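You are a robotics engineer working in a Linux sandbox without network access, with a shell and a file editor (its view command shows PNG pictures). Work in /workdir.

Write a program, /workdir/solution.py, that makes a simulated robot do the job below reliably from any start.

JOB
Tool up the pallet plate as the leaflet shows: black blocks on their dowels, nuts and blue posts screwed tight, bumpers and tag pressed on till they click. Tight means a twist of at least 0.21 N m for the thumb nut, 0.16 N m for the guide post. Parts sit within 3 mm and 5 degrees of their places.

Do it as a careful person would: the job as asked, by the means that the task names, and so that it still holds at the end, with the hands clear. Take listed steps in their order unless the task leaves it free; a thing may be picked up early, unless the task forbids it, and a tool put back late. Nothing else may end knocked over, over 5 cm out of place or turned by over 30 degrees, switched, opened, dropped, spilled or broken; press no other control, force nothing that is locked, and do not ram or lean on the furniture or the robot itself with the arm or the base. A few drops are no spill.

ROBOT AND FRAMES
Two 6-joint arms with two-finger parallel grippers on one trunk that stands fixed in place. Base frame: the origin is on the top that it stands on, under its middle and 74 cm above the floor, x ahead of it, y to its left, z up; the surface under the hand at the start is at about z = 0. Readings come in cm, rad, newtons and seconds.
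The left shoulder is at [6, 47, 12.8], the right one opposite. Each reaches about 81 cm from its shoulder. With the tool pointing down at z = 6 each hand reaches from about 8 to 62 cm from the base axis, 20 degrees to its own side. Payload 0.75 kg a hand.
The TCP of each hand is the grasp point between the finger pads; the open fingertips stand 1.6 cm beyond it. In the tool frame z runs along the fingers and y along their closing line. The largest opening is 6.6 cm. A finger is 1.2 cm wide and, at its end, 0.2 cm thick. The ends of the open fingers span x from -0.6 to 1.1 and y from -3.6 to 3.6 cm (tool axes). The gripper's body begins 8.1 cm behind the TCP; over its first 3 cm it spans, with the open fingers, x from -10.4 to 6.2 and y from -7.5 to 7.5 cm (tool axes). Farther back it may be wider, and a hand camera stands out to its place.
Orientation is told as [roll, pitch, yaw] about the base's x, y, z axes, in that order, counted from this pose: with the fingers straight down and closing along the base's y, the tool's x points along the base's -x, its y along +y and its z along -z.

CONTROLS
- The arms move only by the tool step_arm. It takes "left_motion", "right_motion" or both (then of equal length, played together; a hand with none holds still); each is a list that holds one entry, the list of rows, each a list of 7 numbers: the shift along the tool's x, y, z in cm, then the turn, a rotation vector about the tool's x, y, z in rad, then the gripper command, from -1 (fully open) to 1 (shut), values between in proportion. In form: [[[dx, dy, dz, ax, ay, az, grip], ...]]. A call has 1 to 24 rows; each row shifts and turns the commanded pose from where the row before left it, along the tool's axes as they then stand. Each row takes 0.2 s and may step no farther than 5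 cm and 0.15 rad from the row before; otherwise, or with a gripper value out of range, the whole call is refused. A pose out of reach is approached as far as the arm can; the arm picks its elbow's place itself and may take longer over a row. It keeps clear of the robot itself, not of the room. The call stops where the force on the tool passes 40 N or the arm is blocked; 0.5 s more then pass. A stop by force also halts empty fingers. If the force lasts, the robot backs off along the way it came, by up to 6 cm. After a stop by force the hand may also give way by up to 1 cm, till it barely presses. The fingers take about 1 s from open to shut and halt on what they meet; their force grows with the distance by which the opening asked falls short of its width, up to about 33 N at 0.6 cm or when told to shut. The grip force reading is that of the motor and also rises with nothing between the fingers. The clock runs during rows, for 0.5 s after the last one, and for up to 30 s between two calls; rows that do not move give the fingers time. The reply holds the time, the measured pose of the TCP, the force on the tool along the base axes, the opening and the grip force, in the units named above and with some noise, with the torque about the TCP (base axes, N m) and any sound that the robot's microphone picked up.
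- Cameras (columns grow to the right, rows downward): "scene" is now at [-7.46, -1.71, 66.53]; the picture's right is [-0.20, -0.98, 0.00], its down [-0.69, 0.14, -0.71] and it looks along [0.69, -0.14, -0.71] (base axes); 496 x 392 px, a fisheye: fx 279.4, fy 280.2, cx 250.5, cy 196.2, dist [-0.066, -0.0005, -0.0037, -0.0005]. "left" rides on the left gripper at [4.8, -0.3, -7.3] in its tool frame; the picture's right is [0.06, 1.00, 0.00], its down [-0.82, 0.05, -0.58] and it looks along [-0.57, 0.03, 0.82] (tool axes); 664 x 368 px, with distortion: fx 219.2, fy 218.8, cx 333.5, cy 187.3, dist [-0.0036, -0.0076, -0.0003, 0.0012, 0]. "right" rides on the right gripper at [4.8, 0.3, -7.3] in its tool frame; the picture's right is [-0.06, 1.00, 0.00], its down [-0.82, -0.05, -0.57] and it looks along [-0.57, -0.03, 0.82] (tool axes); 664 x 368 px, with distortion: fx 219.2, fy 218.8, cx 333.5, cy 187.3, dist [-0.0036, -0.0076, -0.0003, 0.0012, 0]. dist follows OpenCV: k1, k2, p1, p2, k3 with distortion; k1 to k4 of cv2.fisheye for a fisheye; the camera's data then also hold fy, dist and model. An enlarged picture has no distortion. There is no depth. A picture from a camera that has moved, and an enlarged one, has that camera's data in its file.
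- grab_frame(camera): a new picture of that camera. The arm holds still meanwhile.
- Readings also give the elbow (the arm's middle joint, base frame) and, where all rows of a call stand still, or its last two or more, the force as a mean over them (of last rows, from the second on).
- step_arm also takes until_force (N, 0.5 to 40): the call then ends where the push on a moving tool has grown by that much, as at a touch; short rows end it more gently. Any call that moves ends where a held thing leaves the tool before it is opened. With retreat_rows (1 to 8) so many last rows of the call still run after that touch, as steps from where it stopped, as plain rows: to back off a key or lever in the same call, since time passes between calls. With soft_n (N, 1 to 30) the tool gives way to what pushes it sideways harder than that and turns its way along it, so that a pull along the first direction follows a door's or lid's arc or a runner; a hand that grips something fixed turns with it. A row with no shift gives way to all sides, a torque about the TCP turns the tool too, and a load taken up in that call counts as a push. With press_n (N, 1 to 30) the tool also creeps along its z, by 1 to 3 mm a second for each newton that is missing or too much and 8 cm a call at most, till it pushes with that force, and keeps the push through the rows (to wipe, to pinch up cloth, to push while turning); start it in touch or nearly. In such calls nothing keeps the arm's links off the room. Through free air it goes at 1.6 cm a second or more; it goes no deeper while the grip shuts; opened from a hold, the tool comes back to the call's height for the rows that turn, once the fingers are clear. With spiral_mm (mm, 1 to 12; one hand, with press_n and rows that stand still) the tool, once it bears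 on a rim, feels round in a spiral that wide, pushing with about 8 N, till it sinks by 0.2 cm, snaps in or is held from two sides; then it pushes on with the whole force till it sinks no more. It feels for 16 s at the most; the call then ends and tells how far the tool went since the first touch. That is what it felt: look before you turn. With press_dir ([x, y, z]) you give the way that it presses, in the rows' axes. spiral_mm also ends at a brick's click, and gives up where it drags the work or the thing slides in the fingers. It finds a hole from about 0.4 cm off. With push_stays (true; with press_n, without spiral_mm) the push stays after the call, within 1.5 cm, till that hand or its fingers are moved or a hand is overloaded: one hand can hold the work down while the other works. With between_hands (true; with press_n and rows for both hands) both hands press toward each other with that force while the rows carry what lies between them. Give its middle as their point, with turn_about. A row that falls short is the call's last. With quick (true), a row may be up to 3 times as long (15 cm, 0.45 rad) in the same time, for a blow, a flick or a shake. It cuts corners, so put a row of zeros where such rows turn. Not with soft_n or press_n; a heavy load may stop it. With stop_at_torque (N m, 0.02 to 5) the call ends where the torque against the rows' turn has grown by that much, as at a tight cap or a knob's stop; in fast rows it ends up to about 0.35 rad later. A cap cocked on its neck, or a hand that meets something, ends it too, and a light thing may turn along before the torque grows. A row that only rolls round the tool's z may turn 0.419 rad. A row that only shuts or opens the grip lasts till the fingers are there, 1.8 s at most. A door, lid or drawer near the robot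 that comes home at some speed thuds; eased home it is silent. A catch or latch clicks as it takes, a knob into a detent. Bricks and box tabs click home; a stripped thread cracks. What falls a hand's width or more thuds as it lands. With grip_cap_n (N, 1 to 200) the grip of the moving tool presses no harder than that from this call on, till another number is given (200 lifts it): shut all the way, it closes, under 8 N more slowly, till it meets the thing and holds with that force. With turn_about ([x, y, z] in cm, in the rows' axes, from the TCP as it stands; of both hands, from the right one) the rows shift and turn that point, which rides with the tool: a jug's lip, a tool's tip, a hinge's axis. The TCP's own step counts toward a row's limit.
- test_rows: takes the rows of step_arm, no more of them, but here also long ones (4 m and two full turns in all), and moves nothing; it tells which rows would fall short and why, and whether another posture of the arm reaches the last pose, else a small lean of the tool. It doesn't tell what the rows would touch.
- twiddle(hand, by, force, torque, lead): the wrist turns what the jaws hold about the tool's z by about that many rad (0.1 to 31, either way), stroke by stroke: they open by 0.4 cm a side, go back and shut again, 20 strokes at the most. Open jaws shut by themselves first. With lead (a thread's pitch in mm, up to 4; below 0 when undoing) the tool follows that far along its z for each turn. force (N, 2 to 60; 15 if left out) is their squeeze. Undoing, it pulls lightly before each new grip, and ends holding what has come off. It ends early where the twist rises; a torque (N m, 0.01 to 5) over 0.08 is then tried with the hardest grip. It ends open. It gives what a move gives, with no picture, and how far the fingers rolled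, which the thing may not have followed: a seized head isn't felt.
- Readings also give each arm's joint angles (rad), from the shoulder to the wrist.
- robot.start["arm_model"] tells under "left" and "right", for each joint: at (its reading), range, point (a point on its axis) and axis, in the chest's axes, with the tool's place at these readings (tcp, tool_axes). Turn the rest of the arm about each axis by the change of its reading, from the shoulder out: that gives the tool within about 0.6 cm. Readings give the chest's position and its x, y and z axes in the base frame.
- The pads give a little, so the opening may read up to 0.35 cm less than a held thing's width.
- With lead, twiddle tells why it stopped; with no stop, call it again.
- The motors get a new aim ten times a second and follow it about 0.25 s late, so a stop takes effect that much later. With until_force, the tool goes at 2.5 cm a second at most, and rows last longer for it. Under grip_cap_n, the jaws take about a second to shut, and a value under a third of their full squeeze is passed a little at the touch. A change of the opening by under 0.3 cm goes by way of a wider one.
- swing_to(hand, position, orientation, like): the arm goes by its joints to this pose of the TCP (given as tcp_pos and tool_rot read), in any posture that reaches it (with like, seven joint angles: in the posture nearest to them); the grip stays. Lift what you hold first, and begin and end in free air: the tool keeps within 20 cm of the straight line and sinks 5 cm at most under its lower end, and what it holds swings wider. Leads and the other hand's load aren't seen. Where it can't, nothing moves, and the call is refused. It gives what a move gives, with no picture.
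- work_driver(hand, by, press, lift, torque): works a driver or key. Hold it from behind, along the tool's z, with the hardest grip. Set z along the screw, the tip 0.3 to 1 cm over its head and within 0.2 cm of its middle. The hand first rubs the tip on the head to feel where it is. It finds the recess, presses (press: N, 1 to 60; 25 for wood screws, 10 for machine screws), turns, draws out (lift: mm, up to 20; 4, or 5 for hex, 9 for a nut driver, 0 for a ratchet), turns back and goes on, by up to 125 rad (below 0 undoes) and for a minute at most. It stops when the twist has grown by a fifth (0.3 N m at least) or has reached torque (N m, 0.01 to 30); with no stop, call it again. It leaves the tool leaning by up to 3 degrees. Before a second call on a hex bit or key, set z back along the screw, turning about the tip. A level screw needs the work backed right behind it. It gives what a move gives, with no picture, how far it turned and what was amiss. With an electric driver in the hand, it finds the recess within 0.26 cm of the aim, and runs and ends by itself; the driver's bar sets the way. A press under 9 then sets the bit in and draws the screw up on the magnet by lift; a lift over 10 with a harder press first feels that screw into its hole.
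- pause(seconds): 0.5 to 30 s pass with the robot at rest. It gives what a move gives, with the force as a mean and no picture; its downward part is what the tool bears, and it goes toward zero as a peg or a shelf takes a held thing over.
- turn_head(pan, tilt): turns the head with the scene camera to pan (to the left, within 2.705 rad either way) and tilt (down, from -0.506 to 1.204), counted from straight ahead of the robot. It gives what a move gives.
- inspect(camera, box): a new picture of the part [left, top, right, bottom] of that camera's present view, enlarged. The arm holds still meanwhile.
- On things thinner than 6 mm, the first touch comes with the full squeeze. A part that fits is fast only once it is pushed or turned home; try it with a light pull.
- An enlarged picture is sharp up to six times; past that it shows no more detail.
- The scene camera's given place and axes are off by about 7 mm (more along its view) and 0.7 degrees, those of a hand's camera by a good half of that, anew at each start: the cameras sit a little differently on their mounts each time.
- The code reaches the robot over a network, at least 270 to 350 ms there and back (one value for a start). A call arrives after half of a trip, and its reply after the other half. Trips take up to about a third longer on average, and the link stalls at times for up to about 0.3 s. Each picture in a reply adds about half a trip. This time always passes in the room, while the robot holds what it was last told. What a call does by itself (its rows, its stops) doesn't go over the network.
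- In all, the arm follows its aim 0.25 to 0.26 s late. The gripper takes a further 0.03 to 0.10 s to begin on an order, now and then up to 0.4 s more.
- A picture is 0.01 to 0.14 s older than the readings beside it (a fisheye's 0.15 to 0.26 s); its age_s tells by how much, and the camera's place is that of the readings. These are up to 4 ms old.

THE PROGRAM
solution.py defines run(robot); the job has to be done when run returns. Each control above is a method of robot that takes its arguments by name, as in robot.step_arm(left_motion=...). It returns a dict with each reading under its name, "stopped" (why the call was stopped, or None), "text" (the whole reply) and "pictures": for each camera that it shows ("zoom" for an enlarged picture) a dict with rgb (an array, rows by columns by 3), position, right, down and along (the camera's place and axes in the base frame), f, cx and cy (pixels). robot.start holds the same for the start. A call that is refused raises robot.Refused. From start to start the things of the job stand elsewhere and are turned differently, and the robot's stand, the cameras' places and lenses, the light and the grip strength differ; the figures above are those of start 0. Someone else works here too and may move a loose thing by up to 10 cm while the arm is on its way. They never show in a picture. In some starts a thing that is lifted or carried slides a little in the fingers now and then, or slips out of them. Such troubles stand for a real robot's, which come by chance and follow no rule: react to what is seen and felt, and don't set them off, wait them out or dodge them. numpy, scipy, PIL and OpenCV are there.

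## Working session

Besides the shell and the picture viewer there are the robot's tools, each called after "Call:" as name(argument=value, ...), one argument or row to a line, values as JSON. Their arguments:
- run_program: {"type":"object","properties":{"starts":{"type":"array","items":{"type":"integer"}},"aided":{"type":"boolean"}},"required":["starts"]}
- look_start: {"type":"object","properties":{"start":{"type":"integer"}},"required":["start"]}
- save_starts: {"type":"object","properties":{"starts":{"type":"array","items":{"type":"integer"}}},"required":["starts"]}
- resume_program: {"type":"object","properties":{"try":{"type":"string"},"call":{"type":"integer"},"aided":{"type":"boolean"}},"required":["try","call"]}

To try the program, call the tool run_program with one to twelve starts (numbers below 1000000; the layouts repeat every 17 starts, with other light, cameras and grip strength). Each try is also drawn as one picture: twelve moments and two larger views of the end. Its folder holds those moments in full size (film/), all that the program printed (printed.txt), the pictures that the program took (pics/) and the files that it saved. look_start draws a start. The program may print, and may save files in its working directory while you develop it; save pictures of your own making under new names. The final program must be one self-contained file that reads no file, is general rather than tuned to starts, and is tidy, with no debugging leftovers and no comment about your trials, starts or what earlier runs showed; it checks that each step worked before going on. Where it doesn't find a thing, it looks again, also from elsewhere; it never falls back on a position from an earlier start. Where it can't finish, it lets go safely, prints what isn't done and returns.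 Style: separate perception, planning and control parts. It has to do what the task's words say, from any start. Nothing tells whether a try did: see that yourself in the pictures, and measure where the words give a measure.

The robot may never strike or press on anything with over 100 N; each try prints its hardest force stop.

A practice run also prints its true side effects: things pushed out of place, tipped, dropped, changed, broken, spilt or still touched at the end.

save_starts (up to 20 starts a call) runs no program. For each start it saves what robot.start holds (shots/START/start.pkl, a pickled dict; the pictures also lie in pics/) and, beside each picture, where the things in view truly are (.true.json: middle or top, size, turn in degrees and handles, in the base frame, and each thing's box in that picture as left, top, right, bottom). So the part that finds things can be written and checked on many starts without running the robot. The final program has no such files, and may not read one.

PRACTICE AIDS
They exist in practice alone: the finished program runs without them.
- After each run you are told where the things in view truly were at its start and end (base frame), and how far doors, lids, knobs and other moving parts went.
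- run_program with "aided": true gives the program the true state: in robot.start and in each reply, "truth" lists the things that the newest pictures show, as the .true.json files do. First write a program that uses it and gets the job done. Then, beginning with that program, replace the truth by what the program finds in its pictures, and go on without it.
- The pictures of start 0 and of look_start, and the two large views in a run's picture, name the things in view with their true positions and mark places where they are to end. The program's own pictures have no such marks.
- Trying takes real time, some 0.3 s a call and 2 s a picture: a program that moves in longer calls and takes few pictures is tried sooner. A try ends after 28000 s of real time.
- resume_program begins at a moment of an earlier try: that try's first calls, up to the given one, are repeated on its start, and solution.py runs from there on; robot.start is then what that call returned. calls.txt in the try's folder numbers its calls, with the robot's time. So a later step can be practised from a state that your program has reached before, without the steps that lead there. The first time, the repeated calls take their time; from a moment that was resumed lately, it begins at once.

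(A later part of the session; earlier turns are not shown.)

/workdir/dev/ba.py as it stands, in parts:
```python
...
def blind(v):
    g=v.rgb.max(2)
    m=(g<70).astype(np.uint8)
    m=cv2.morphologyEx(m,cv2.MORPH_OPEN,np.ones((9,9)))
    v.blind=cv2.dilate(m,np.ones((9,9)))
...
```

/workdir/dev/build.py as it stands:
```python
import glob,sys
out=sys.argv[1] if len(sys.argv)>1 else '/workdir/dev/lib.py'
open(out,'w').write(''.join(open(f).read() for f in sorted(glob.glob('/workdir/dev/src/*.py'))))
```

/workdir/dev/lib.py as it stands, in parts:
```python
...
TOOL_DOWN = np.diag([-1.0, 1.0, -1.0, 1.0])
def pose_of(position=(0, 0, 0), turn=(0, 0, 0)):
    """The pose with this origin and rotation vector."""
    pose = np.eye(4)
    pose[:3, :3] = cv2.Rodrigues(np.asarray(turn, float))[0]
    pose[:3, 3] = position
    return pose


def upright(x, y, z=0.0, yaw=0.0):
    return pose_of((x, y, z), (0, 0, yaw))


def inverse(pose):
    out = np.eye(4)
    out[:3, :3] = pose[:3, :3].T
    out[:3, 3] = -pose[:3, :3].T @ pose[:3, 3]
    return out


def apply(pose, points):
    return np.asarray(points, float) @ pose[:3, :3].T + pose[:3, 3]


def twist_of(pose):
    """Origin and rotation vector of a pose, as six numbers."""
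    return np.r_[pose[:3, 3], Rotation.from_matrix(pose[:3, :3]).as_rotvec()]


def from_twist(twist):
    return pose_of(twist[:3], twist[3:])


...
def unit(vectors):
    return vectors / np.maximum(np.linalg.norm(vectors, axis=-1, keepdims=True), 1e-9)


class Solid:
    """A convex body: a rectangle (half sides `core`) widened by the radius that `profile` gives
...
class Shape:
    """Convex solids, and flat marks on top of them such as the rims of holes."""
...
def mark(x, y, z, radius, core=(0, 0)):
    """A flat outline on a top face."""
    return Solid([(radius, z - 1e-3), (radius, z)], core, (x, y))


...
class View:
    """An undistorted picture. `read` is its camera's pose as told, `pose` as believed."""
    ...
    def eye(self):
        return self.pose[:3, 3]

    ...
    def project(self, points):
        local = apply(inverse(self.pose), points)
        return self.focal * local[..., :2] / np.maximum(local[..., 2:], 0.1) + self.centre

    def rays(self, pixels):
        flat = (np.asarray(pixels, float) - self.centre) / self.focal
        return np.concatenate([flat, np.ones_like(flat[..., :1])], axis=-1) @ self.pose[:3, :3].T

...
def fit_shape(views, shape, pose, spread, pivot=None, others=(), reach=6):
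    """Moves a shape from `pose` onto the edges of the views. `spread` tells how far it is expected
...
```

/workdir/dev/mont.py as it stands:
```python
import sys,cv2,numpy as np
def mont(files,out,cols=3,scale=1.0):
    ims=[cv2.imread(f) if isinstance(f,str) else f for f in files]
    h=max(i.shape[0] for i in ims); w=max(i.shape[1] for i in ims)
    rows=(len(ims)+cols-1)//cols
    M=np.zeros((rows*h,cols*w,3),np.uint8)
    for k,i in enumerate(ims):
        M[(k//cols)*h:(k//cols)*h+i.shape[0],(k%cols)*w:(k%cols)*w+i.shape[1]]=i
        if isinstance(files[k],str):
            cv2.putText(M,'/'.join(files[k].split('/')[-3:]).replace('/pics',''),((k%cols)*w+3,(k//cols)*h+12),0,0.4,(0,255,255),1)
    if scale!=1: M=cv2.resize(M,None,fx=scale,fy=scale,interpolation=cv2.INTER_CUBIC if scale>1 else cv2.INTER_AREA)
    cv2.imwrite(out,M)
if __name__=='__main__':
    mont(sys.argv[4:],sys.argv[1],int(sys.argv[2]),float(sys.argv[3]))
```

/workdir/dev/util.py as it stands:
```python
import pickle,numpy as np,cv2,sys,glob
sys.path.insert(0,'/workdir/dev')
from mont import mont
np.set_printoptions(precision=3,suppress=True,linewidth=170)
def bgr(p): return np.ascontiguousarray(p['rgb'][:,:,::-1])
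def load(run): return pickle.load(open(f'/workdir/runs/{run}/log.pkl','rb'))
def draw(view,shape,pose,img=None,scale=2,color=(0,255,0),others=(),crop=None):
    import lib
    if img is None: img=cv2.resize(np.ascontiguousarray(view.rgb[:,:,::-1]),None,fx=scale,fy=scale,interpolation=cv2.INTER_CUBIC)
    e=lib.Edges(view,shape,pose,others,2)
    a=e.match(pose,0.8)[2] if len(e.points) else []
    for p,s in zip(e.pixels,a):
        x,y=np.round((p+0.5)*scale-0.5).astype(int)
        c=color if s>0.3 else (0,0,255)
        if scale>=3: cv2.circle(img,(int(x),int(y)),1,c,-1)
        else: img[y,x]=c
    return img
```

View /workdir/view/a.png

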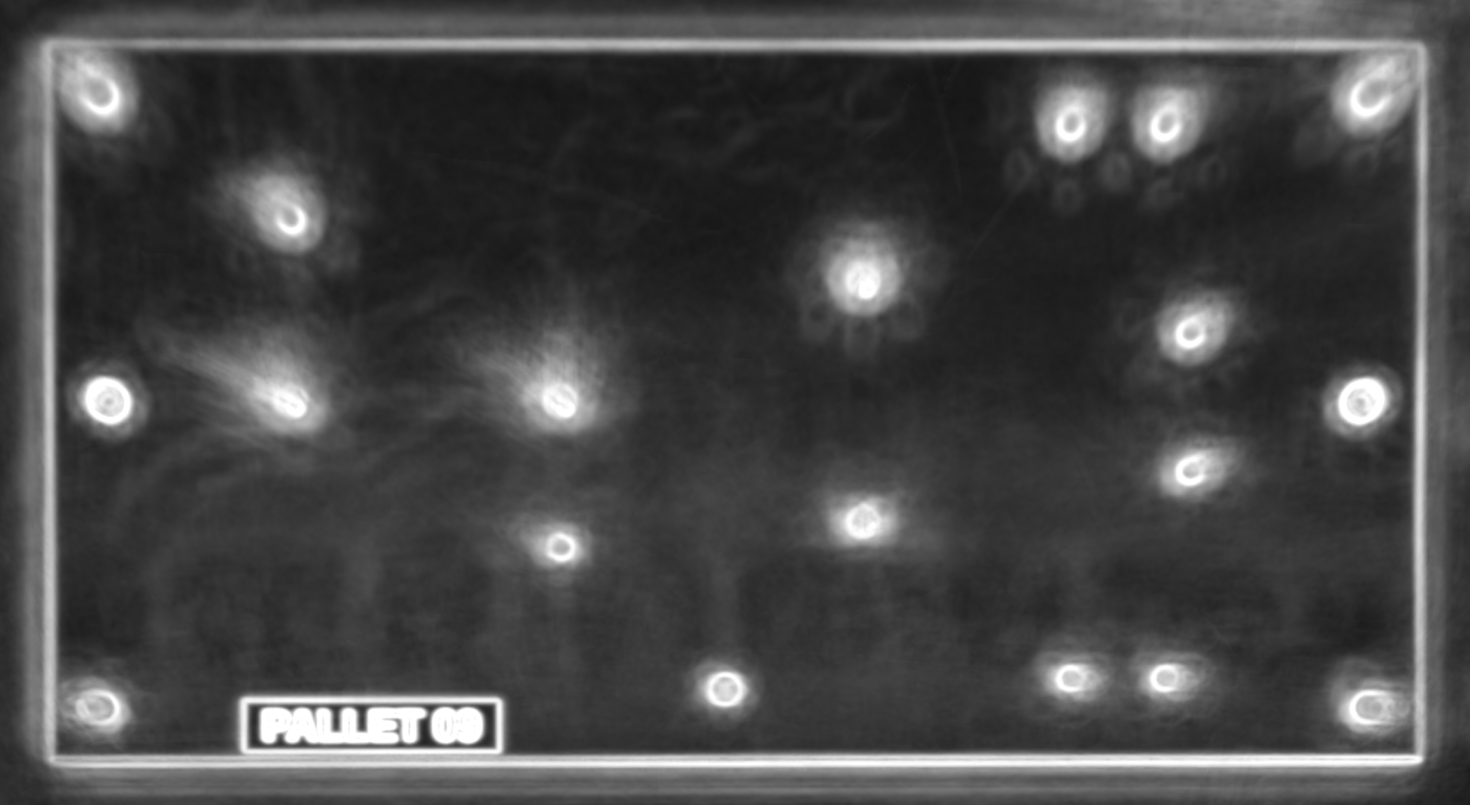

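```bash
cd /workdir/dev/src; cat > 20_shapes.py <<'E'


# ======================================================================================
# The things of the job. A part's origin is the middle of its foot; the plate's is the middle of
# its top face, with its label toward -x.
# ======================================================================================

def box(length, width, height, rounding, **more):
    return Solid([(rounding, 0), (rounding, height)], (length / 2 - rounding, width / 2 - rounding), **more)


def capped(radius, height, bevel_width, bevel_height):
    profile = [(radius, 0), (radius, height - bevel_height), (radius - bevel_width, height)]
    return Shape([Solid(profile, creases=[1, 2])])


def peg(x, y, radius, height, tip, taper):
    return Solid([(radius, 0), (radius, height - taper), (tip, height)], at=(x, y))


def stud(x, y, height):
    return Solid([(0.4, 0), (0.4, height - 0.08), (0.32, height)], at=(x, y), creases=[2])


def nest_bar(length, dowel_hole, pin_hole):
    holes = [mark(0, 0, 2.2, 0.46), mark(dowel_hole, 0, 2.2, 0.33), mark(-pin_hole, 0, 2.2, 0.43)]
    return Shape([box(length, 4.4, 2.2, 0.5, creases=[1])], holes)


PLATE_TOP = 1.2
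CORNERS = [(x, y) for y in (17.51, -17.51) for x in (8.45, -8.45)]
TAG_PEG = (-7.945, 0.26)
LONG_STUD, SHORT_STUD = (0, 12.27), (0, 4.8)
POST_STUDS = [(3.32, -3.56), (-3.32, -3.56)]
LOW_BLOCKS = [(7.636, -10.595), (-7.636, -10.595)]
TALL_BLOCK = (0, -12.6)

PLATE = Shape(
    [peg(x, y, 0.4, 1.18, 0.28, 0.34) for x, y in CORNERS]
    + [peg(*TAG_PEG, 0.4, 0.69, 0.28, 0.29), stud(*LONG_STUD, 3.46), stud(*SHORT_STUD, 3.46)]
    + [peg(5.05, 12.27, 0.305, 1.39, 0.2, 0.25), peg(-4.02, 4.8, 0.305, 1.39, 0.2, 0.25)]
    + [stud(x, y, 1.35) for x, y in POST_STUDS]
    + [peg(x, y + side * 1.305, 0.305, 1.02, 0.2, 0.24) for x, y in LOW_BLOCKS for side in (1, -1)]
    + [peg(side * 1.91, TALL_BLOCK[1], 0.305, 1.02, 0.2, 0.24) for side in (1, -1)],
    [mark(0, 17.35, 0.05, 0.51), mark(0, -17.35, 0.05, 0.51), mark(-8.965, 10.035, 0.01, 0.02, (0.695, 3.515))])

SHAPES = {
    "tag": capped(1.5, 1.2, 0.15, 0.15),
    "bumper": capped(1.0, 2.0, 0.3, 0.38),
    "long bar": nest_bar(14.8, 5.05, 5.55),
    "short bar": nest_bar(11.6, 4.02, 4.4),
    "nut": Shape([Solid([(1.38, 0.45), (1.38, 1.42), (1.3, 1.5)], creases=[2])], [mark(0, 0, 1.5, 0.47)]),
    "pin": Shape([Solid([(0.3, 0), (0.4, 0.2), (0.4, 1.4)]), Solid([(0.75, 1.4), (0.75, 2.4), (0.65, 2.5)]),
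                  Solid([(0.4, 2.5), (0.4, 3.76), (0.19, 4.4)])]),
    "low block": Shape([box(4.8, 2.4, 3.6, 0.3)], [mark(side * 1.31, 0, 3.6, 0.33) for side in (1, -1)]),
    "tall block": Shape([Solid([(0.33, 0), (0.33, 9.46), (0.19, 9.6)], (3.27, 1.47))]),
    "post": capped(1.5, 13.7, 0.2, 0.2),
}
E
cat > 50_kin.py <<'E'


# ======================================================================================
# Planning: the arm's kinematics
# ======================================================================================

class Chain:
    """The six joints of one arm, from the model that the robot tells."""

    JOINTS = [0, 1, 3, 4, 5, 6]

    def __init__(self, model, chest):
        self.at = np.array(model["at"])[self.JOINTS]
        self.range = np.array(model["range"])[self.JOINTS]
        self.points = apply(chest, model["point"])[self.JOINTS]
        self.axes = unit(np.array(model["axis"])[self.JOINTS] @ chest[:3, :3].T)
        tool = pose_of(model["tcp"], Rotation.from_matrix(np.transpose(model["tool_axes"])).as_rotvec())
        self.tool = chest @ tool
        self.shoulder = self.points[1]

    def frames(self, joints):
        """The tool's pose, and each joint's point and axis."""
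        motion = np.eye(4)
        points, axes = np.empty((6, 3)), np.empty((6, 3))
        for k, angle in enumerate(joints - self.at):
            points[k], axes[k] = apply(motion, self.points[k]), motion[:3, :3] @ self.axes[k]
            turn = pose_of(turn=self.axes[k] * angle)
            turn[:3, 3] = self.points[k] - turn[:3, :3] @ self.points[k]
            motion = motion @ turn
        return motion @ self.tool, points, axes

    def forward(self, joints):
        return self.frames(joints)[0]

    def jacobian(self, joints):
        tool, points, axes = self.frames(joints)
        return np.c_[np.cross(axes, tool[:3, 3] - points), axes].T

    def solve(self, pose, joints):
        """The joint angles near `joints` that reach the pose, or None."""
        weights = np.array([1, 1, 1, 20, 20, 20])
        for _ in range(25):
            tool, points, axes = self.frames(joints)
            error = np.r_[pose[:3, 3] - tool[:3, 3], twist_of(pose @ tool.T * (np.arange(4) < 3))[3:]] * weights
            if np.abs(error).max() < 2e-3:
                return joints
            rates = np.c_[np.cross(axes, tool[:3, 3] - points), axes] * weights
            step = np.linalg.solve(rates @ rates.T + 0.05 * np.eye(6), rates @ error)
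            joints = joints + step / max(1, np.abs(step).max() / 0.5)
        return None
E
sed -i 's/twist_of(pose @ tool.T \* (np.arange(4) < 3))\[3:\]/twist_of(pose @ inverse(tool))[3:]/' 50_kin.py
cd /workdir; python3 dev/build.py; cat > dev/cal0.py <<'E'
import sys; sys.path.insert(0,'/workdir/dev')
from util import *
from lib import *
from ba import blind
out=pickle.load(open('/workdir/dev/ba0.pkl','rb')); D={}
for run,py in zip(out,(-5,0,5,5)):
    L=load(run); P=upright(30,py,1.2); st=L[0][1]
    for h in('left','right'):
        D[run,h]=dict(model=st['arm_model'][h],obs=[])
    for t,i,pose,sc in out[run][1]:
        if t=='scene': continue
        v=View(L[i][1]['pictures']['zoom']); blind(v)
        c=inverse(pose)@v.read; c[:3,3]*=.968; v.pose=c
        f=fit_shape([v],PLATE,np.eye(4),np.array([.5,.5,.5,.03,.03,.03]),pivot=v.pose,reach=3)
        r=L[i-1][1]
        D[run,t]['obs'].append(dict(read=v.read,true=P@inverse(f.pose)@v.pose,info=f.information,q=np.array(r[t+'_joint angles'])[Chain.JOINTS],score=f.score,cmd=L[i-1][0][2],pos=r[t+'_tcp_pos'],rot=r[t+'_tool_rot']))
    print(run,np.round([o['score'] for o in D[run,'left']['obs']],2))
pickle.dump(D,open('/workdir/dev/cal0.pkl','wb'))
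E
python3 dev/cal0.py; cat > dev/cal1.py <<'E'
import sys; sys.path.insert(0,'/workdir/dev')
from util import *
from lib import *
from scipy.optimize import least_squares
D=pickle.load(open('/workdir/dev/cal0.pkl','rb'))
def prep(d):
    ch=Chain(d['model'],pose_of((0,0,12.8)))
    M=from_twist(np.mean([twist_of(inverse(ch.forward(o['q']))@o['read']) for o in d['obs']],0))
    for o in d['obs']:
        o['qq']=ch.solve(o['read']@inverse(M),o['q'])
    return ch,M
if __name__=='__main__':
  for k,d in D.items():
    ch,M=prep(d)
    print(k,'M',twist_of(M),'q-qq',np.std([o['q']-o['qq'] for o in d['obs']],0)*1000)
    if k[0]=='005_start1' or k==('005_start0','left'):
      for o in d['obs']:
        tr=o['read']@inverse(M); tt=o['true']@inverse(M)
        qt=ch.solve(tt,o['qq'])
        print('   ',o['cmd'],'dpos',np.round(tt[:3,3]-tr[:3,3],2),'drot',np.round(np.degrees(twist_of(tt@inverse(tr))[3:]),1),'dq',np.round(np.degrees(qt-o['qq']),1),'sd',np.round(np.sqrt(np.diag(np.linalg.inv(o['info'])))[:3].max(),2))
E
python3 dev/cal1.py
```

```text
005_start0 [0.73 0.73 0.6  0.76 0.79 0.43 0.75 0.71 0.29 0.74 0.54 0.79 0.69 0.72 0.71 0.71]
005_start1 [0.72 0.76 0.71 0.77 0.79 0.69 0.63 0.72 0.81 0.75 0.68 0.76 0.69 0.72 0.73 0.74]
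005_start3 [0.61 0.72 0.65 0.63 0.71 0.67 0.68 0.53 0.67 0.64 0.59 0.62 0.57 0.65 0.57 0.61]
005_start5 [0.71 0.82 0.73 0.73 0.8  0.74 0.78 0.81 0.69 0.73 0.69 0.73 0.71 0.7  0.72 0.7 ]
('005_start0', 'left') M [ 4.71  -0.254 -7.266 -0.49  -0.462  1.461] q-qq [1.015 2.336 3.764 1.497 1.973 2.05 ]
    (26, 8, 17, 0, 0, 0) dpos [-0.07 -0.79  0.31] drot [-2.8  2.  -1. ] dq [-0.8  0.2 -0.9  3.1 -0.8 -2.2] sd 0.14
    (26, 2, 17, 0, 0, -50) dpos [-0.37 -0.7   0.35] drot [-3.   2.  -1.4] dq [-0.5 -0.4  0.   3.  -1.5 -1.9] sd 0.11
    (30, 14, 17, 0, 0, -90) dpos [-0.46 -0.47  0.3 ] drot [-3.7  1.4 -0.8] dq [-0.7 -1.3  1.2  3.4 -2.  -2.2] sd 0.12
    (24, 14, 16, 0, 0, -30) dpos [-0.36 -0.72  0.31] drot [-3.1  1.6 -0.7] dq [-0.6 -0.5  0.1  3.  -1.5 -2. ] sd 0.3
    (30, 4, 16, 0, 0, 40) dpos [ 0.22 -0.58  0.32] drot [-2.8  2.1 -1.3] dq [-1.2  0.3 -1.1  3.2 -0.6 -2.6] sd 0.09
    (26, 10, 9, 0, 0, 0) dpos [-0.02 -0.84  0.09] drot [-2.8  1.2  0.3] dq [-0.5  0.1 -0.3  2.5 -1.6 -1.2] sd 0.08
    (28, 2, 9, 0, 0, -40) dpos [-0.23 -0.75  0.29] drot [-2.9  1.9 -0.7] dq [-0.6 -0.2 -0.2  3.  -1.3 -2. ] sd 0.04
    (29, 10, 9, 0, 0, -90) dpos [-0.44 -0.49  0.25] drot [-3.4  1.6 -0.3] dq [-0.6 -1.1  1.2  3.4 -2.1 -2.2] sd 0.05
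    (29, 8, 9, 0, 0, 60) dpos [ 0.17 -0.67 -0.64] drot [ 1.2 -0.2 -1. ] dq [ 0.6  2.2 -2.3 -0.8  1.  -0.2] sd 0.16
    (26, 8, 17, 0, 0, 0) dpos [-0.06 -0.78  0.3 ] drot [-2.8  2.2 -0.9] dq [-0.9  0.3 -0.9  3.2 -0.7 -2.3] sd 0.13
    (30, 22, 20, 0, 0, -90) dpos [-0.43 -0.51 -0.16] drot [-4.4  0.7 -1.2] dq [-0.9 -1.6  2.2  3.6 -3.3 -2.7] sd 0.18
    (16, 10, 18, 0, 0, 0) dpos [-0.52 -0.75  0.19] drot [-2.4  2.1 -0.9] dq [-0.3 -0.1 -0.2  2.7 -1.4 -1.7] sd 0.29
    (16, 22, 20, 0, 0, -50) dpos [-0.93 -0.62  0.24] drot [-3.1  1.9 -1.1] dq [ 0.2 -1.1  0.5  2.9 -1.7 -1.3] sd 0.17
    (26, 8, 17, 10, 0, 0) dpos [-0.2  -0.73  0.06] drot [-2.6  2.4 -1.3] dq [-0.7  0.2 -0.7  3.  -1.  -2.2] sd 0.17
    (26, 8, 17, 0, -12, 0) dpos [-0.14 -0.68  0.17] drot [-2.1  2.4 -1.1] dq [-0.9  0.3 -1.   3.2 -0.6 -2.4] sd 0.09
    (26, 8, 17, 0, 0, 0) dpos [-0.08 -0.77  0.29] drot [-2.8  2.1 -1. ] dq [-0.8  0.2 -0.8  3.1 -0.8 -2.3] sd 0.14
('005_start0', 'right') M [ 4.726  0.273 -7.231 -0.469 -0.497  1.574] q-qq [0.885 2.022 3.424 1.66  2.566 2.736]
('005_start1', 'left') M [ 4.748 -0.353 -7.296 -0.49  -0.462  1.459] q-qq [0.934 2.431 3.131 1.196 2.938 1.86 ]
    (26, 8, 17, 0, 0, 0) dpos [-0.23 -0.66  0.87] drot [-1.7  1.3  4.1] dq [-0.2  0.1 -1.8  2.   0.7  3.6] sd 0.12
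    (26, 2, 17, 0, 0, -50) dpos [-0.52 -0.24  0.95] drot [-1.7  1.6  4. ] dq [-0.2 -0.8 -0.5  2.2  0.3  3.7] sd 0.11
    (30, 14, 17, 0, 0, -90) dpos [-0.35  0.3   0.82] drot [-2.1  1.3  4.2] dq [-1.  -1.8  0.9  2.4 -0.1  2.8] sd 0.1
    (24, 14, 16, 0, 0, -30) dpos [-0.45 -0.46  0.92] drot [-1.6  1.4  4.3] dq [-0.2 -0.6 -1.1  2.2  0.8  3.7] sd 0.24
    (30, 4, 16, 0, 0, 40) dpos [ 0.18 -0.78  0.86] drot [-1.4  1.   4. ] dq [-0.4  1.1 -3.5  1.7  1.5  3.5] sd 0.1
    (26, 10, 9, 0, 0, 0) dpos [-0.18 -0.74  0.82] drot [-1.6  1.2  4.6] dq [-0.2 -0.2 -1.4  2.1  0.7  3.6] sd 0.06
    (28, 2, 9, 0, 0, -40) dpos [-0.51 -0.44  0.83] drot [-1.7  1.3  4.3] dq [-0.  -0.8 -0.3  2.   0.   3.9] sd 0.04
    (29, 10, 9, 0, 0, -90) dpos [-0.37  0.19  0.79] drot [-1.9  1.4  4.5] dq [-0.8 -1.8  1.2  2.4 -0.4  2.8] sd 0.03
    (29, 8, 9, 0, 0, 60) dpos [ 0.46 -0.73  0.77] drot [-1.4  1.   4.5] dq [-0.8  0.6 -2.5  1.7  1.2  3.2] sd 0.06
    (26, 8, 17, 0, 0, 0) dpos [-0.22 -0.66  0.89] drot [-1.6  1.2  4.1] dq [-0.2  0.1 -1.8  2.   0.8  3.6] sd 0.1
    (30, 22, 20, 0, 0, -90) dpos [-0.34  0.35  0.8 ] drot [-2.2  1.   4.1] dq [-1.3 -1.7  0.5  2.3  0.3  2.6] sd 0.17
    (16, 10, 18, 0, 0, 0) dpos [-0.42 -0.68  0.95] drot [-1.4  1.6  4.2] dq [-0.1  0.1 -1.9  2.   0.8  3.8] sd 0.21
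    (16, 22, 20, 0, 0, -50) dpos [-0.75 -0.05  0.88] drot [-1.9  1.5  4.1] dq [-0.1 -1.5 -0.3  2.2  0.5  3.8] sd 0.19
    (26, 8, 17, 10, 0, 0) dpos [-0.26 -0.67  0.71] drot [-1.6  0.9  3.9] dq [-0.3  0.3 -2.   2.1  0.8  3.6] sd 0.13
    (26, 8, 17, 0, -12, 0) dpos [-0.32 -0.64  0.75] drot [-2.2  1.5  4.1] dq [-0.2  0.1 -1.9  2.1  0.8  3.4] sd 0.1
    (26, 8, 17, 0, 0, 0) dpos [-0.22 -0.63  0.87] drot [-1.7  1.3  4.1] dq [-0.3  0.  -1.7  2.   0.7  3.6] sd 0.1
('005_start1', 'right') M [ 4.791  0.235 -7.222 -0.469 -0.498  1.574] q-qq [0.553 1.333 1.52  1.126 0.901 2.117]
    (26, -8, 17, 0, 0, 0) dpos [ 0.74  0.84 -0.  ] drot [ 0.8 -2.9 -0.6] dq [ 0.6  0.8 -1.1 -2.2 -1.6  1.5] sd 0.11
    (26, -2, 17, 0, 0, 50) dpos [0.4  1.06 0.01] drot [ 0.8 -2.5 -0.8] dq [ 0.8  1.3 -2.1 -1.9 -0.9  1.7] sd 0.11
    (30, -14, 17, 0, 0, 90) dpos [0.26 0.88 0.02] drot [-0.  -2.5 -0.5] dq [ 1.4  0.7 -1.  -2.1 -1.1  2.2] sd 0.11
    (24, -14, 16, 0, 0, 30) dpos [ 0.61  0.97 -0.02] drot [ 0.5 -2.7 -0.3] dq [ 1.   1.  -1.2 -2.2 -1.5  1.9] sd 0.16
    (30, -4, 16, 0, 0, -40) dpos [ 0.74  0.66 -0.02] drot [ 0.4 -3.2 -0.7] dq [ 0.7  0.7 -1.1 -2.6 -1.4  1.6] sd 0.14
    (26, -10, 9, 0, 0, 0) dpos [ 0.74  0.88 -0.03] drot [ 0.5 -2.7  0. ] dq [ 0.7  0.9 -1.4 -2.3 -1.2  1.6] sd 0.05
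    (28, -2, 9, 0, 0, 40) dpos [ 0.47  1.1  -0.06] drot [ 0.7 -2.5 -0.3] dq [ 0.9  1.3 -2.2 -2.  -0.8  1.6] sd 0.04
    (29, -10, 9, 0, 0, 90) dpos [ 0.2   0.99 -0.04] drot [ 0.1 -2.3  0. ] dq [ 1.3  1.  -1.4 -2.  -0.7  2.1] sd 0.06
    (29, -8, 9, 0, 0, -60) dpos [ 0.73  0.44 -0.  ] drot [ 0.5 -3.1 -0.1] dq [ 0.5  0.1 -0.1 -2.5 -1.9  1.5] sd 0.07
    (26, -8, 17, 0, 0, 0) dpos [ 0.76  0.84 -0.02] drot [ 0.7 -2.8 -0.5] dq [ 0.6  0.9 -1.3 -2.2 -1.5  1.5] sd 0.1
    (30, -22, 20, 0, 0, 90) dpos [0.4  0.75 0.03] drot [-0.5 -2.4 -0.5] dq [ 1.5  0.7 -0.9 -2.1 -1.1  2.3] sd 0.15
    (16, -10, 18, 0, 0, 0) dpos [ 0.55  0.89 -0.09] drot [ 1.4 -3.1 -0.5] dq [ 0.9  0.5 -0.4 -2.7 -2.2  1.9] sd 0.18
    (16, -22, 20, 0, 0, 50) dpos [0.47 0.99 0.  ] drot [ 0.9 -2.7 -0.6] dq [ 1.4  0.9 -0.8 -2.3 -1.8  2.3] sd 0.18
    (26, -8, 17, -10, 0, 0) dpos [ 0.75  0.89 -0.03] drot [ 0.8 -3.  -0.6] dq [ 0.6  1.  -1.6 -2.2 -1.2  1.5] sd 0.12
    (26, -8, 17, 0, -12, 0) dpos [0.64 0.97 0.23] drot [ 1.3 -2.8 -0.1] dq [ 0.7  0.7 -1.1 -2.3 -1.6  1.5] sd 0.12
    (26, -8, 17, 0, 0, 0) dpos [0.74 0.83 0.02] drot [ 0.8 -2.8 -0.6] dq [ 0.6  0.8 -1.2 -2.2 -1.5  1.5] sd 0.11
('005_start3', 'left') M [ 4.727 -0.321 -7.302 -0.49  -0.461  1.46 ] q-qq [1.244 1.795 2.766 1.202 2.572 1.937]
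('005_start3', 'right') M [ 4.767  0.264 -7.242 -0.47  -0.498  1.574] q-qq [0.888 1.959 3.425 1.595 2.546 2.679]
('005_start5', 'left') M [ 4.794 -0.336 -7.279 -0.491 -0.46   1.46 ] q-qq [0.977 1.534 2.915 1.917 2.333 2.097]
('005_start5', 'right') M [ 4.826  0.288 -7.239 -0.47  -0.497  1.576] q-qq [1.245 1.735 1.828 1.181 1.27  3.095]
```

```bash
cd /workdir; cat > dev/cal2.py <<'E'
from cal1 import *
def grav(ch,q):
    tool,pts,ax=ch.frames(q)
    ms=[(0.8,(pts[1]+pts[2])/2,2),(0.32,(pts[2]+pts[3])/2,3),(0.41,(pts[3]+pts[4])/2,4),(0.12,(pts[4]+pts[5])/2,5),(0.6,apply(tool,[-1,0,-10]),6)]
    return np.array([sum(np.cross(c-pts[j],[0,0,-9.8*m])@ax[j]/100 for m,c,n in ms if j<n) for j in range(6)])
def model(ch,o,x):
    dq=x[:6]+x[12:18]*o['g']
    return from_twist(x[18:24])@ch.forward(o['qq']+dq)@inverse(ch.forward(o['qq']))@o['read']@from_twist(x[6:12])
for name,sg in (('off+mount',np.r_[[.04]*6,[.4]*3,[.007]*3,[1e-6]*6,[.1,.1,.1,1e-5,1e-5,1e-5]]),('+sag',np.r_[[.04]*6,[.4]*3,[.007]*3,1e-6,.01,.01,.03,.03,1e-6,[.1,.1,.1,1e-5,1e-5,1e-5]]),('+base',np.r_[[.04]*6,[.4]*3,[.007]*3,[1e-6]*6,[1,1,1,.02,.02,.02]])):
  print(name)
  for k,d in D.items():
    ch,M=prep(d); obs=[o for o in d['obs'] if o['score']>.5]
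    for o in obs:
        o['g']=grav(ch,o['qq']); 
        C=np.linalg.inv(o['info'])*.3+np.diag([.02]*3+[.001]*3)**2; o['W']=np.linalg.inv(np.linalg.cholesky(C))
    f=lambda x:np.r_[np.concatenate([o['W']@twist_of(inverse(model(ch,o,x))@o['true']) for o in obs]),x/sg]
    s=least_squares(f,np.zeros(24),x_scale=sg,loss='soft_l1'); x=s.x
    E=np.array([twist_of(inverse(model(ch,o,x)@inverse(M))@o['true']@inverse(M)) for o in obs])
    print(k[0][-1],k[1][0],'cost %.0f'%s.cost,'off',np.round(np.degrees(x[:6]),1),'mount',np.round(x[6:9],2),np.round(np.degrees(x[9:12]),1),'sag',np.round(x[13:17]*1000,1),'base',np.round(x[18:21],2),np.round(np.degrees(x[21:]),1),'res',np.round(E.std(0)[:3]*10,1),np.round(np.degrees(E.std(0)[3:]),2))
print(obs[0]['g'],obs[5]['g'],obs[-4]['g'])
E
cd dev; python3 cal2.py
```

```text
off+mount
0 l cost 39 off [-1.  -0.2 -0.2  3.4 -1.3 -2.4] mount [-0.43  0.    0.05] [-0.2  0.2  0.3] sag [ 0. -0. -0. -0.] base [-0.06  0.28  0.03] [-0.  0.  0.] res [0.8 0.3 1.1] [0.1  0.21 0.07]
0 r cost 22 off [ 0.5 -0.1 -0.2 -1.8  0.2  0.2] mount [0.04 0.24 0.31] [-0.1 -0.2 -0.1] sag [-0. -0.  0.  0.] base [ 0.35  0.05 -0.03] [-0. -0.  0.] res [0.4 0.4 0.2] [0.09 0.1  0.03]
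1 l cost 56 off [-0.5  0.  -0.7  2.  -0.2  3.3] mount [-0.48 -0.14 -0.61] [-0.2 -0.1 -0.1] sag [ 0. -0.  0. -0.] base [0.16 0.35 0.07] [-0.  0. -0.] res [0.7 0.6 0.5] [0.1  0.15 0.05]
1 r cost 21 off [ 0.7  0.1 -0.3 -2.3 -1.4  1.6] mount [0.2  0.26 0.2 ] [0.  0.3 0.2] sag [-0. -0.  0.  0.] base [-0.1   0.19 -0.06] [-0. -0. -0.] res [0.5 0.3 0.3] [0.1  0.14 0.03]
3 l cost 75 off [ 0.8  0.   0.1 -3.2 -0.6  1.9] mount [-0.11 -0.14 -0.08] [-0.3  0.3  0.1] sag [-0. -0.  0. -0.] base [ 0.2  -0.14  0.01] [ 0. -0. -0.] res [0.7 0.6 0.9] [0.16 0.25 0.04]
3 r cost 26 off [-0.5 -0.2 -0.3  1.4 -0.1 -1.4] mount [-0.17 -0.38 -0.48] [0.  0.1 0.1] sag [-0. -0.  0.  0.] base [ 0.17 -0.2  -0.07] [0. 0. 0.] res [0.5 0.5 0.4] [0.17 0.17 0.04]
5 l cost 69 off [-1.   0.3  0.2  1.9  0.8 -4. ] mount [-0.06  0.02  0.08] [-0.3  0.3  0.3] sag [ 0. -0. -0. -0.] base [0.68 0.11 0.06] [ 0. -0. -0.] res [0.7 0.5 0.6] [0.18 0.1  0.06]
5 r cost 23 off [ 0.9  0.   0.2 -3.2 -1.4  2.3] mount [0.12 0.03 0.3 ] [-0.2 -0.   0. ] sag [-0. -0. -0.  0.] base [ 0.1   0.17 -0.02] [-0. -0.  0.] res [0.5 0.4 0.3] [0.1  0.14 0.06]
+sag
0 l cost 37 off [-1.  -0.6  0.9  3.4 -1.3 -2.4] mount [-0.42 -0.02  0.08] [-0.2  0.2  0.3] sag [ 0.6 -4.4  1.8 -4.7] base [-0.02  0.18 -0.02] [-0.  0.  0.] res [0.8 0.4 1.1] [0.09 0.19 0.07]
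0 r cost 21 off [ 0.5  0.1  0.2 -1.8  0.3  0.2] mount [0.04 0.21 0.35] [-0.1 -0.2 -0.1] sag [-0.2 -2.7  2.6  7.6] base [ 0.33  0.03 -0.02] [-0. -0.  0.] res [0.4 0.4 0.2] [0.08 0.1  0.03]
1 l cost 50 off [-0.6 -0.6  1.   2.  -0.   3.3] mount [-0.49 -0.19 -0.55] [-0.1 -0.1 -0.1] sag [ 0.9 -7.7  5.7 -2.3] base [0.24 0.2  0.  ] [-0.  0. -0.] res [0.6 0.6 0.4] [0.08 0.15 0.05]
1 r cost 20 off [ 0.7  0.1  0.3 -2.3 -1.3  1.6] mount [0.2  0.23 0.25] [0.  0.2 0.2] sag [-0.  -3.3  3.4 10.1] base [-0.1   0.19 -0.04] [-0. -0. -0.] res [0.5 0.3 0.3] [0.1  0.14 0.03]
3 l cost 74 off [ 0.8 -0.1  0.7 -3.2 -0.6  1.9] mount [-0.12 -0.16 -0.06] [-0.3  0.3  0.1] sag [ 0.1 -3.   1.8  0. ] base [ 0.21 -0.16 -0.01] [ 0. -0. -0.] res [0.7 0.6 0.9] [0.17 0.26 0.04]
3 r cost 23 off [-0.5 -0.3  0.3  1.4 -0.  -1.5] mount [-0.18 -0.44 -0.38] [0.  0.1 0.1] sag [ 0.1 -3.6  9.8 16.4] base [ 0.18 -0.17 -0.03] [0. 0. 0.] res [0.5 0.5 0.5] [0.16 0.16 0.04]
5 l cost 67 off [-1.   0.3  0.7  2.   0.8 -4. ] mount [-0.06  0.05  0.03] [-0.3  0.3  0.3] sag [  0.1  -2.5 -11.5  -4.8] base [ 0.69  0.11 -0.  ] [ 0. -0. -0.] res [0.7 0.5 0.6] [0.19 0.1  0.06]
5 r cost 23 off [ 0.9  0.2  0.3 -3.2 -1.3  2.3] mount [0.12 0.04 0.27] [-0.2 -0.   0. ] sag [-0.3 -0.9 -3.8  1. ] base [ 0.08  0.13 -0.02] [-0. -0.  0.] res [0.5 0.4 0.3] [0.1  0.14 0.06]
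+base
0 l cost 35 off [-0.8 -0.6 -0.1  3.3 -1.5 -2.4] mount [-0.43 -0.05  0.12] [-0.2  0.3  0.3] sag [ 0. -0. -0. -0.] base [-0.    0.32 -0.02] [0.3 0.4 0.2] res [0.9 0.3 1.1] [0.09 0.22 0.07]
0 r cost 19 off [ 0.2  0.  -0.1 -1.7  0.2  0.2] mount [0.04 0.26 0.28] [-0.1 -0.1 -0.1] sag [-0. -0.  0. -0.] base [ 0.2   0.03 -0.03] [ 0.1 -0.1  0.3] res [0.4 0.4 0.2] [0.09 0.1  0.02]
1 l cost 38 off [-0.4 -0.5 -0.7  1.7 -0.2  3.4] mount [-0.5  -0.22 -0.53] [-0.2 -0.  -0.1] sag [ 0. -0.  0. -0.] base [0.06 0.37 0.09] [0.2 0.7 0.1] res [0.7 0.4 0.3] [0.07 0.12 0.03]
1 r cost 19 off [ 0.6  0.2 -0.3 -2.3 -1.4  1.6] mount [0.19 0.3  0.15] [0.  0.3 0.2] sag [ 0. -0. -0.  0.] base [-0.13  0.22 -0.11] [ 0.1 -0.1  0. ] res [0.5 0.3 0.3] [0.1  0.13 0.02]
3 l cost 72 off [ 0.6 -0.1  0.3 -3.2 -0.7  1.9] mount [-0.11 -0.17 -0.06] [-0.3  0.3  0.1] sag [ 0. -0.  0. -0.] base [ 0.06 -0.11 -0.05] [ 0.1  0.  -0.2] res [0.7 0.6 0.9] [0.16 0.26 0.05]
3 r cost 22 off [-0.5  0.1 -0.4  1.4 -0.1 -1.4] mount [-0.16 -0.3  -0.58] [0.1 0.1 0. ] sag [-0. -0.  0.  0.] base [ 0.18 -0.18  0.01] [ 0.3 -0.1  0.1] res [0.5 0.5 0.5] [0.15 0.16 0.04]
5 l cost 41 off [-1.2  1.   0.2  2.4  0.7 -3.9] mount [-0.07 -0.05  0.22] [-0.2  0.2  0.2] sag [ 0. -0. -0. -0.] base [0.79 0.26 0.34] [-0.3 -0.9 -0.4] res [0.6 0.4 0.3] [0.12 0.1  0.03]
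5 r cost 19 off [ 0.7  0.1  0.3 -3.1 -1.3  2.3] mount [0.11 0.03 0.3 ] [-0.2 -0.   0. ] sag [-0. -0. -0. -0.] base [ 0.03  0.15 -0.02] [ 0.1 -0.3  0.2] res [0.4 0.4 0.3] [0.11 0.13 0.05]
[ 0.     5.987  3.418  0.052  0.01  -0.001] [ 0.     5.862  3.165  0.046  0.008 -0.002] [ 0.     3.006  3.453  0.016  0.046 -0.   ]
```

```bash
cd /workdir
cat > dev/t.py <<'E'
import sys; sys.path.insert(0,'/workdir/dev')
from util import *
from lib import *
L=load('006_start1'); ims=[]
for i,(t,r) in enumerate(L):
    if t=='fing':
        p=r['pictures']['zoom']; im=bgr(p); print(L[i-1][1]['left_width'])
        ims.append(im)
mont([ims[0],ims[2],ims[3],ims[4]],'view/a.png',2,1.25)
# tips
for run in ('005_start0','005_start1','005_start3','005_start5'):
    L=load(run)
    for i,(t,r) in enumerate(L):
        if t in('left_tips','right_tips'):
            h=t[:-5]; v=View(r['pictures']['zoom']); rr=L[i-2][1]
            tool=pose_of(rr[h+'_tcp_pos'],Rotation.from_euler('xyz',rr[h+'_tool_rot']).as_rotvec())@TOOL_DOWN
            M=inverse(tool)@v.read; v.pose=M
            m=(cv2.GaussianBlur(v.rgb,(0,0),.7).max(2)<85).astype(np.uint8); m=cv2.morphologyEx(m,cv2.MORPH_OPEN,np.ones((3,3)))
            cs=sorted(cv2.findContours(m,cv2.RETR_EXTERNAL,cv2.CHAIN_APPROX_NONE)[0],key=cv2.contourArea)[-2:]
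            print(run,h,rr[h+'_width'],twist_of(M),[cv2.approxPolyDP(c,2.5,True)[:,0].tolist() for c in sorted(cs,key=lambda c:c[:,0,0].mean())]) if run[-1]=='1' else None
            if run[-1]=='1': print(v.project(np.array([[.6,-3.3,1.6],[-.6,-3.3,1.6],[.6,3.3,1.6],[-.6,3.3,1.6]])).round().tolist())
E
python3 dev/t.py
```

```text
6.61
5.0
3.29
1.61
0.0
005_start1 left 6.61 [ 4.777 -0.417 -7.331 -0.488 -0.46   1.46 ] [[[131, 163], [117, 164], [0, 197], [0, 369], [85, 369], [138, 223]], [[551, 178], [544, 185], [543, 192], [559, 205], [546, 248], [588, 369], [663, 369], [663, 224], [574, 193], [566, 179], [560, 176]]]
[[99.0, 171.0], [108.0, 243.0], [546.0, 196.0], [526.0, 264.0]]
005_start1 right 6.62 [ 4.782  0.267 -7.245 -0.467 -0.496  1.574] [[[63, 158], [0, 174], [0, 369], [27, 369], [81, 219]], [[530, 130], [521, 196], [592, 368], [663, 369], [663, 153]]]
[[89.0, 198.0], [109.0, 267.0], [540.0, 174.0], [529.0, 245.0]]
```

View /workdir/view/a.png

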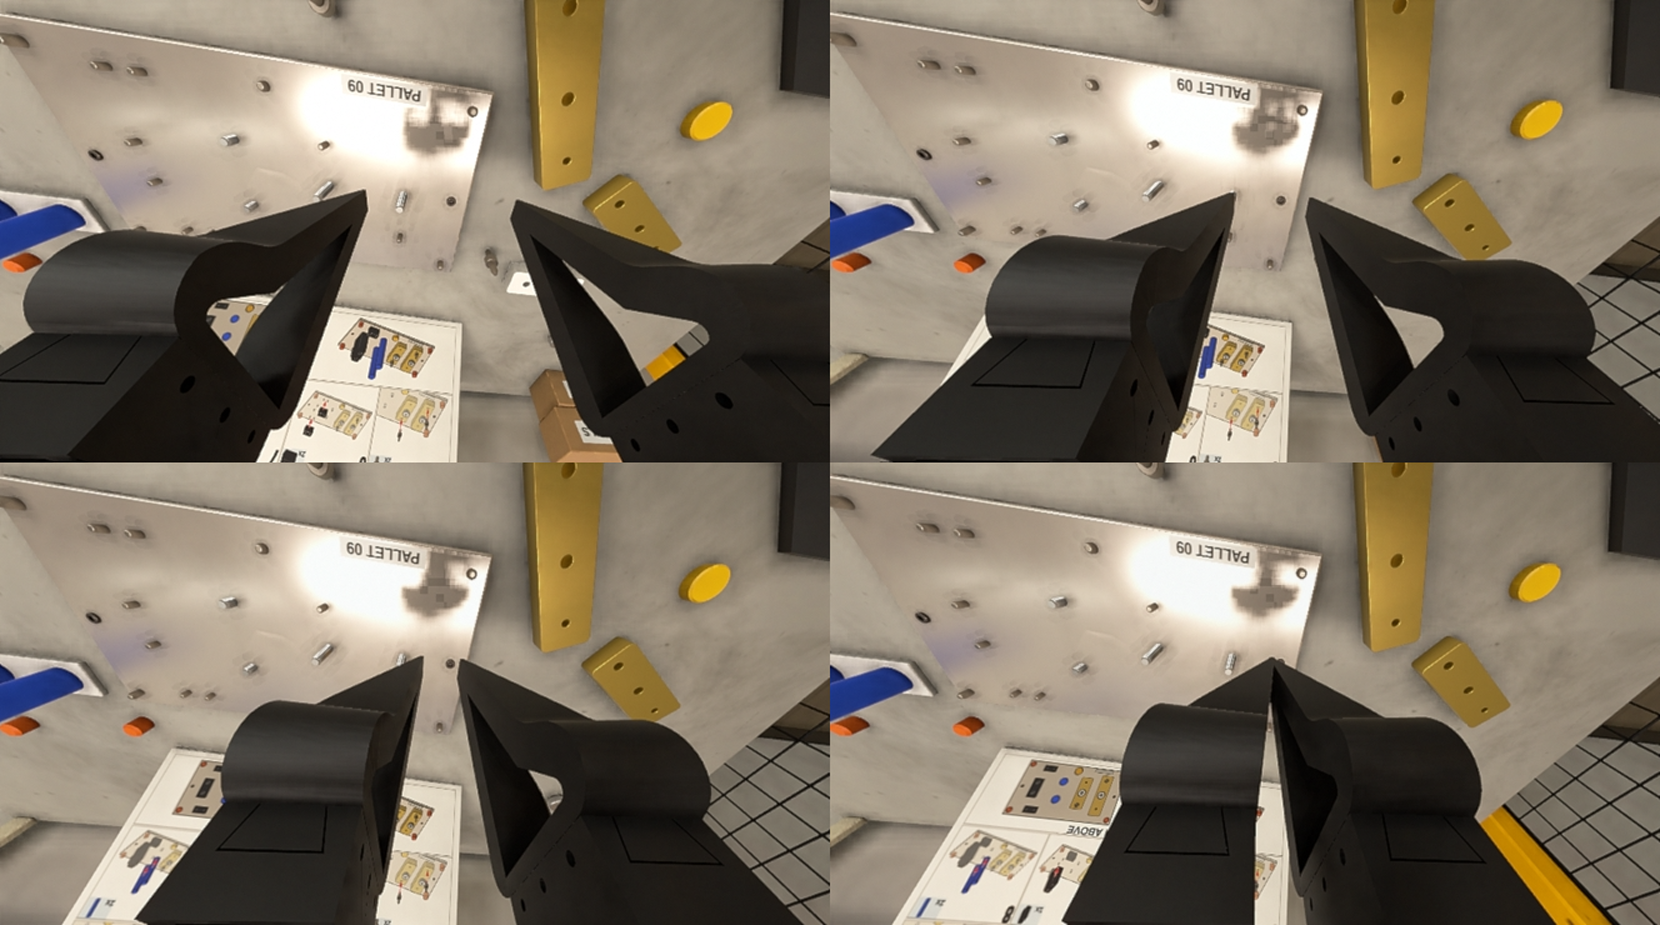

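```bash
cd /workdir; cat > dev/t.py <<'E'
import sys; sys.path.insert(0,'/workdir/dev')
from util import *
from lib import *
from scipy.optimize import least_squares
MOUNT={('0','left'):[-.43,0,.08,-.2,.2,.3],('0','right'):[.04,.24,.31,-.1,-.2,-.1],('1','left'):[-.48,-.17,-.57,-.2,-.1,-.1],('1','right'):[.2,.26,.2,0,.3,.2],
('3','left'):[-.11,-.15,-.07,-.3,.3,.1],('3','right'):[-.17,-.38,-.48,0,.1,.1],('5','left'):[-.06,.02,.08,-.3,.3,.3],('5','right'):[.12,.03,.3,-.2,0,0]}
def mt(k): x=np.array(MOUNT[k],float); x[3:]=np.radians(x[3:]); return from_twist(x)
def toolof(rr,h): return pose_of(rr[h+'_tcp_pos'],Rotation.from_euler('xyz',rr[h+'_tool_rot']).as_rotvec())@TOOL_DOWN
L=load('006_start1'); F=[]
for i,(t,r) in enumerate(L):
    if t=='fing':
        v=View(r['pictures']['zoom']); v.pose=inverse(toolof(L[i-1][1],'left'))@v.read@mt(('1','left')); F.append((v,L[i-1][1]['left_width']))
F4=[F[k] for k in (0,2,3,4)]
for name,side,px in (('tipA',1,[(515,200),(480,198),(461,199),(444,198)]),('knuckletop',-1,[(135,231),(230,236),(280,239),(340,241)]),('knuckleout',-1,[(23,305),(155,305),(221,308),(290,310)]),('base',-1,[(285,428),(348,432),(380,436),(415,440)]),('baseR',1,[(598,430),(535,432),(500,434),(466,434)]),('low',-1,[None,(43,455),(138,459),None]),('join',-1,[(212,233),(285,238),(320,241),(365,243)])):
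    f=lambda p:np.concatenate([v.project(np.array([p[0],side*(p[1]+w/2),p[2]]))-np.array(u)/1.25 for (v,w),u in zip(F4,px) if u])
    s=least_squares(f,[0,0,0]); print(name,s.x,np.abs(s.fun).max())
# precise: lines of the dark mask near the tips
for run in ('005_start0','005_start1','005_start3','005_start5'):
    L=load(run)
    for i,(t,r) in enumerate(L):
        if t in('left_tips','right_tips'):
            h=t[:-5]; v=View(r['pictures']['zoom']); rr=L[i-2][1]; w=rr[h+'_width']
            v.pose=inverse(toolof(rr,h))@v.read@mt((run[-1],h))
            m=(cv2.GaussianBlur(v.rgb,(0,0),.7).max(2)<85).astype(np.uint8); m=cv2.morphologyEx(m,cv2.MORPH_OPEN,np.ones((3,3)))
            cs=sorted(cv2.findContours(m,cv2.RETR_EXTERNAL,cv2.CHAIN_APPROX_NONE)[0],key=cv2.contourArea)[-2:]
            o=[]
            for c in sorted(cs,key=lambda c:c[:,0,0].mean()):
                a=cv2.approxPolyDP(c,2.,True)[:,0]; a=a[(a[:,0]>0)&(a[:,0]<663)&(a[:,1]<369)&(a[:,1]>0)]
                R=v.rays(a); P=v.eye+R*(1.6-v.eye[2])/R[:,2:]; o.append(np.round(P[:4,:2],2).tolist())
            print(run[-1],h,w,o)
E
python3 dev/t.py
```

```text
tipA [0.647 0.047 2.031] 0.9698179924235433
knuckletop [ 2.791  2.397 -4.507] 5.664004666687845
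knuckleout [ 2.544  2.632 -5.759] 3.341052789209243
base [-2.477  0.854 -5.754] 3.9026020764621308
baseR [-1.876  0.468 -5.802] 3.650311130054547
low [ 2.172  2.6   -7.12 ] 1.1289719970521332
join [ 2.025  2.265 -3.491] 3.7683640690527795
0 left 6.6 [[[0.85, -3.28], [0.82, -3.59], [-0.18, -3.35], [0.57, -3.35]], [[0.85, 3.29], [-0.18, 3.3], [0.86, 3.44]]]
0 right 6.58 [[[-2.74, -4.7], [-2.79, -3.34], [-2.63, -4.6], [-2.5, -4.58]], [[0.86, 3.41], [-0.15, 3.41], [0.87, 3.56]]]
1 left 6.61 [[[0.99, -3.45], [0.96, -3.66], [-0.04, -3.44]], [[1.13, 2.93], [1.01, 2.86], [0.89, 2.87], [0.76, 3.0]]]
1 right 6.62 [[[0.91, -3.27], [0.91, -3.45], [-0.06, -3.26]], [[0.93, 3.31], [-0.09, 3.31], [-3.55, 4.97], [0.91, 3.49]]]
3 left 6.58 [[[0.76, -3.54], [0.75, -3.71], [-0.27, -3.52]], [[0.77, 3.18], [-0.27, 3.21], [-2.71, 4.57], [0.77, 3.32]]]
3 right 6.61 [[[-1.4, -3.83], [-2.27, -3.82], [-2.3, -3.77], [-2.11, -3.71]], [[0.88, 3.37], [-0.12, 3.35], [0.85, 3.58]]]
5 left 6.62 [[[0.96, -3.46], [0.97, -3.63], [-0.15, -3.49], [0.07, -3.44]], [[0.94, 3.35], [-0.13, 3.38], [0.87, 3.81]]]
5 right 6.59 [[[0.92, -3.18], [0.93, -3.31], [-1.73, -4.1], [-1.65, -4.02]], [[0.95, 3.45], [-0.05, 3.43], [-3.23, 4.99], [0.94, 3.63]]]
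```

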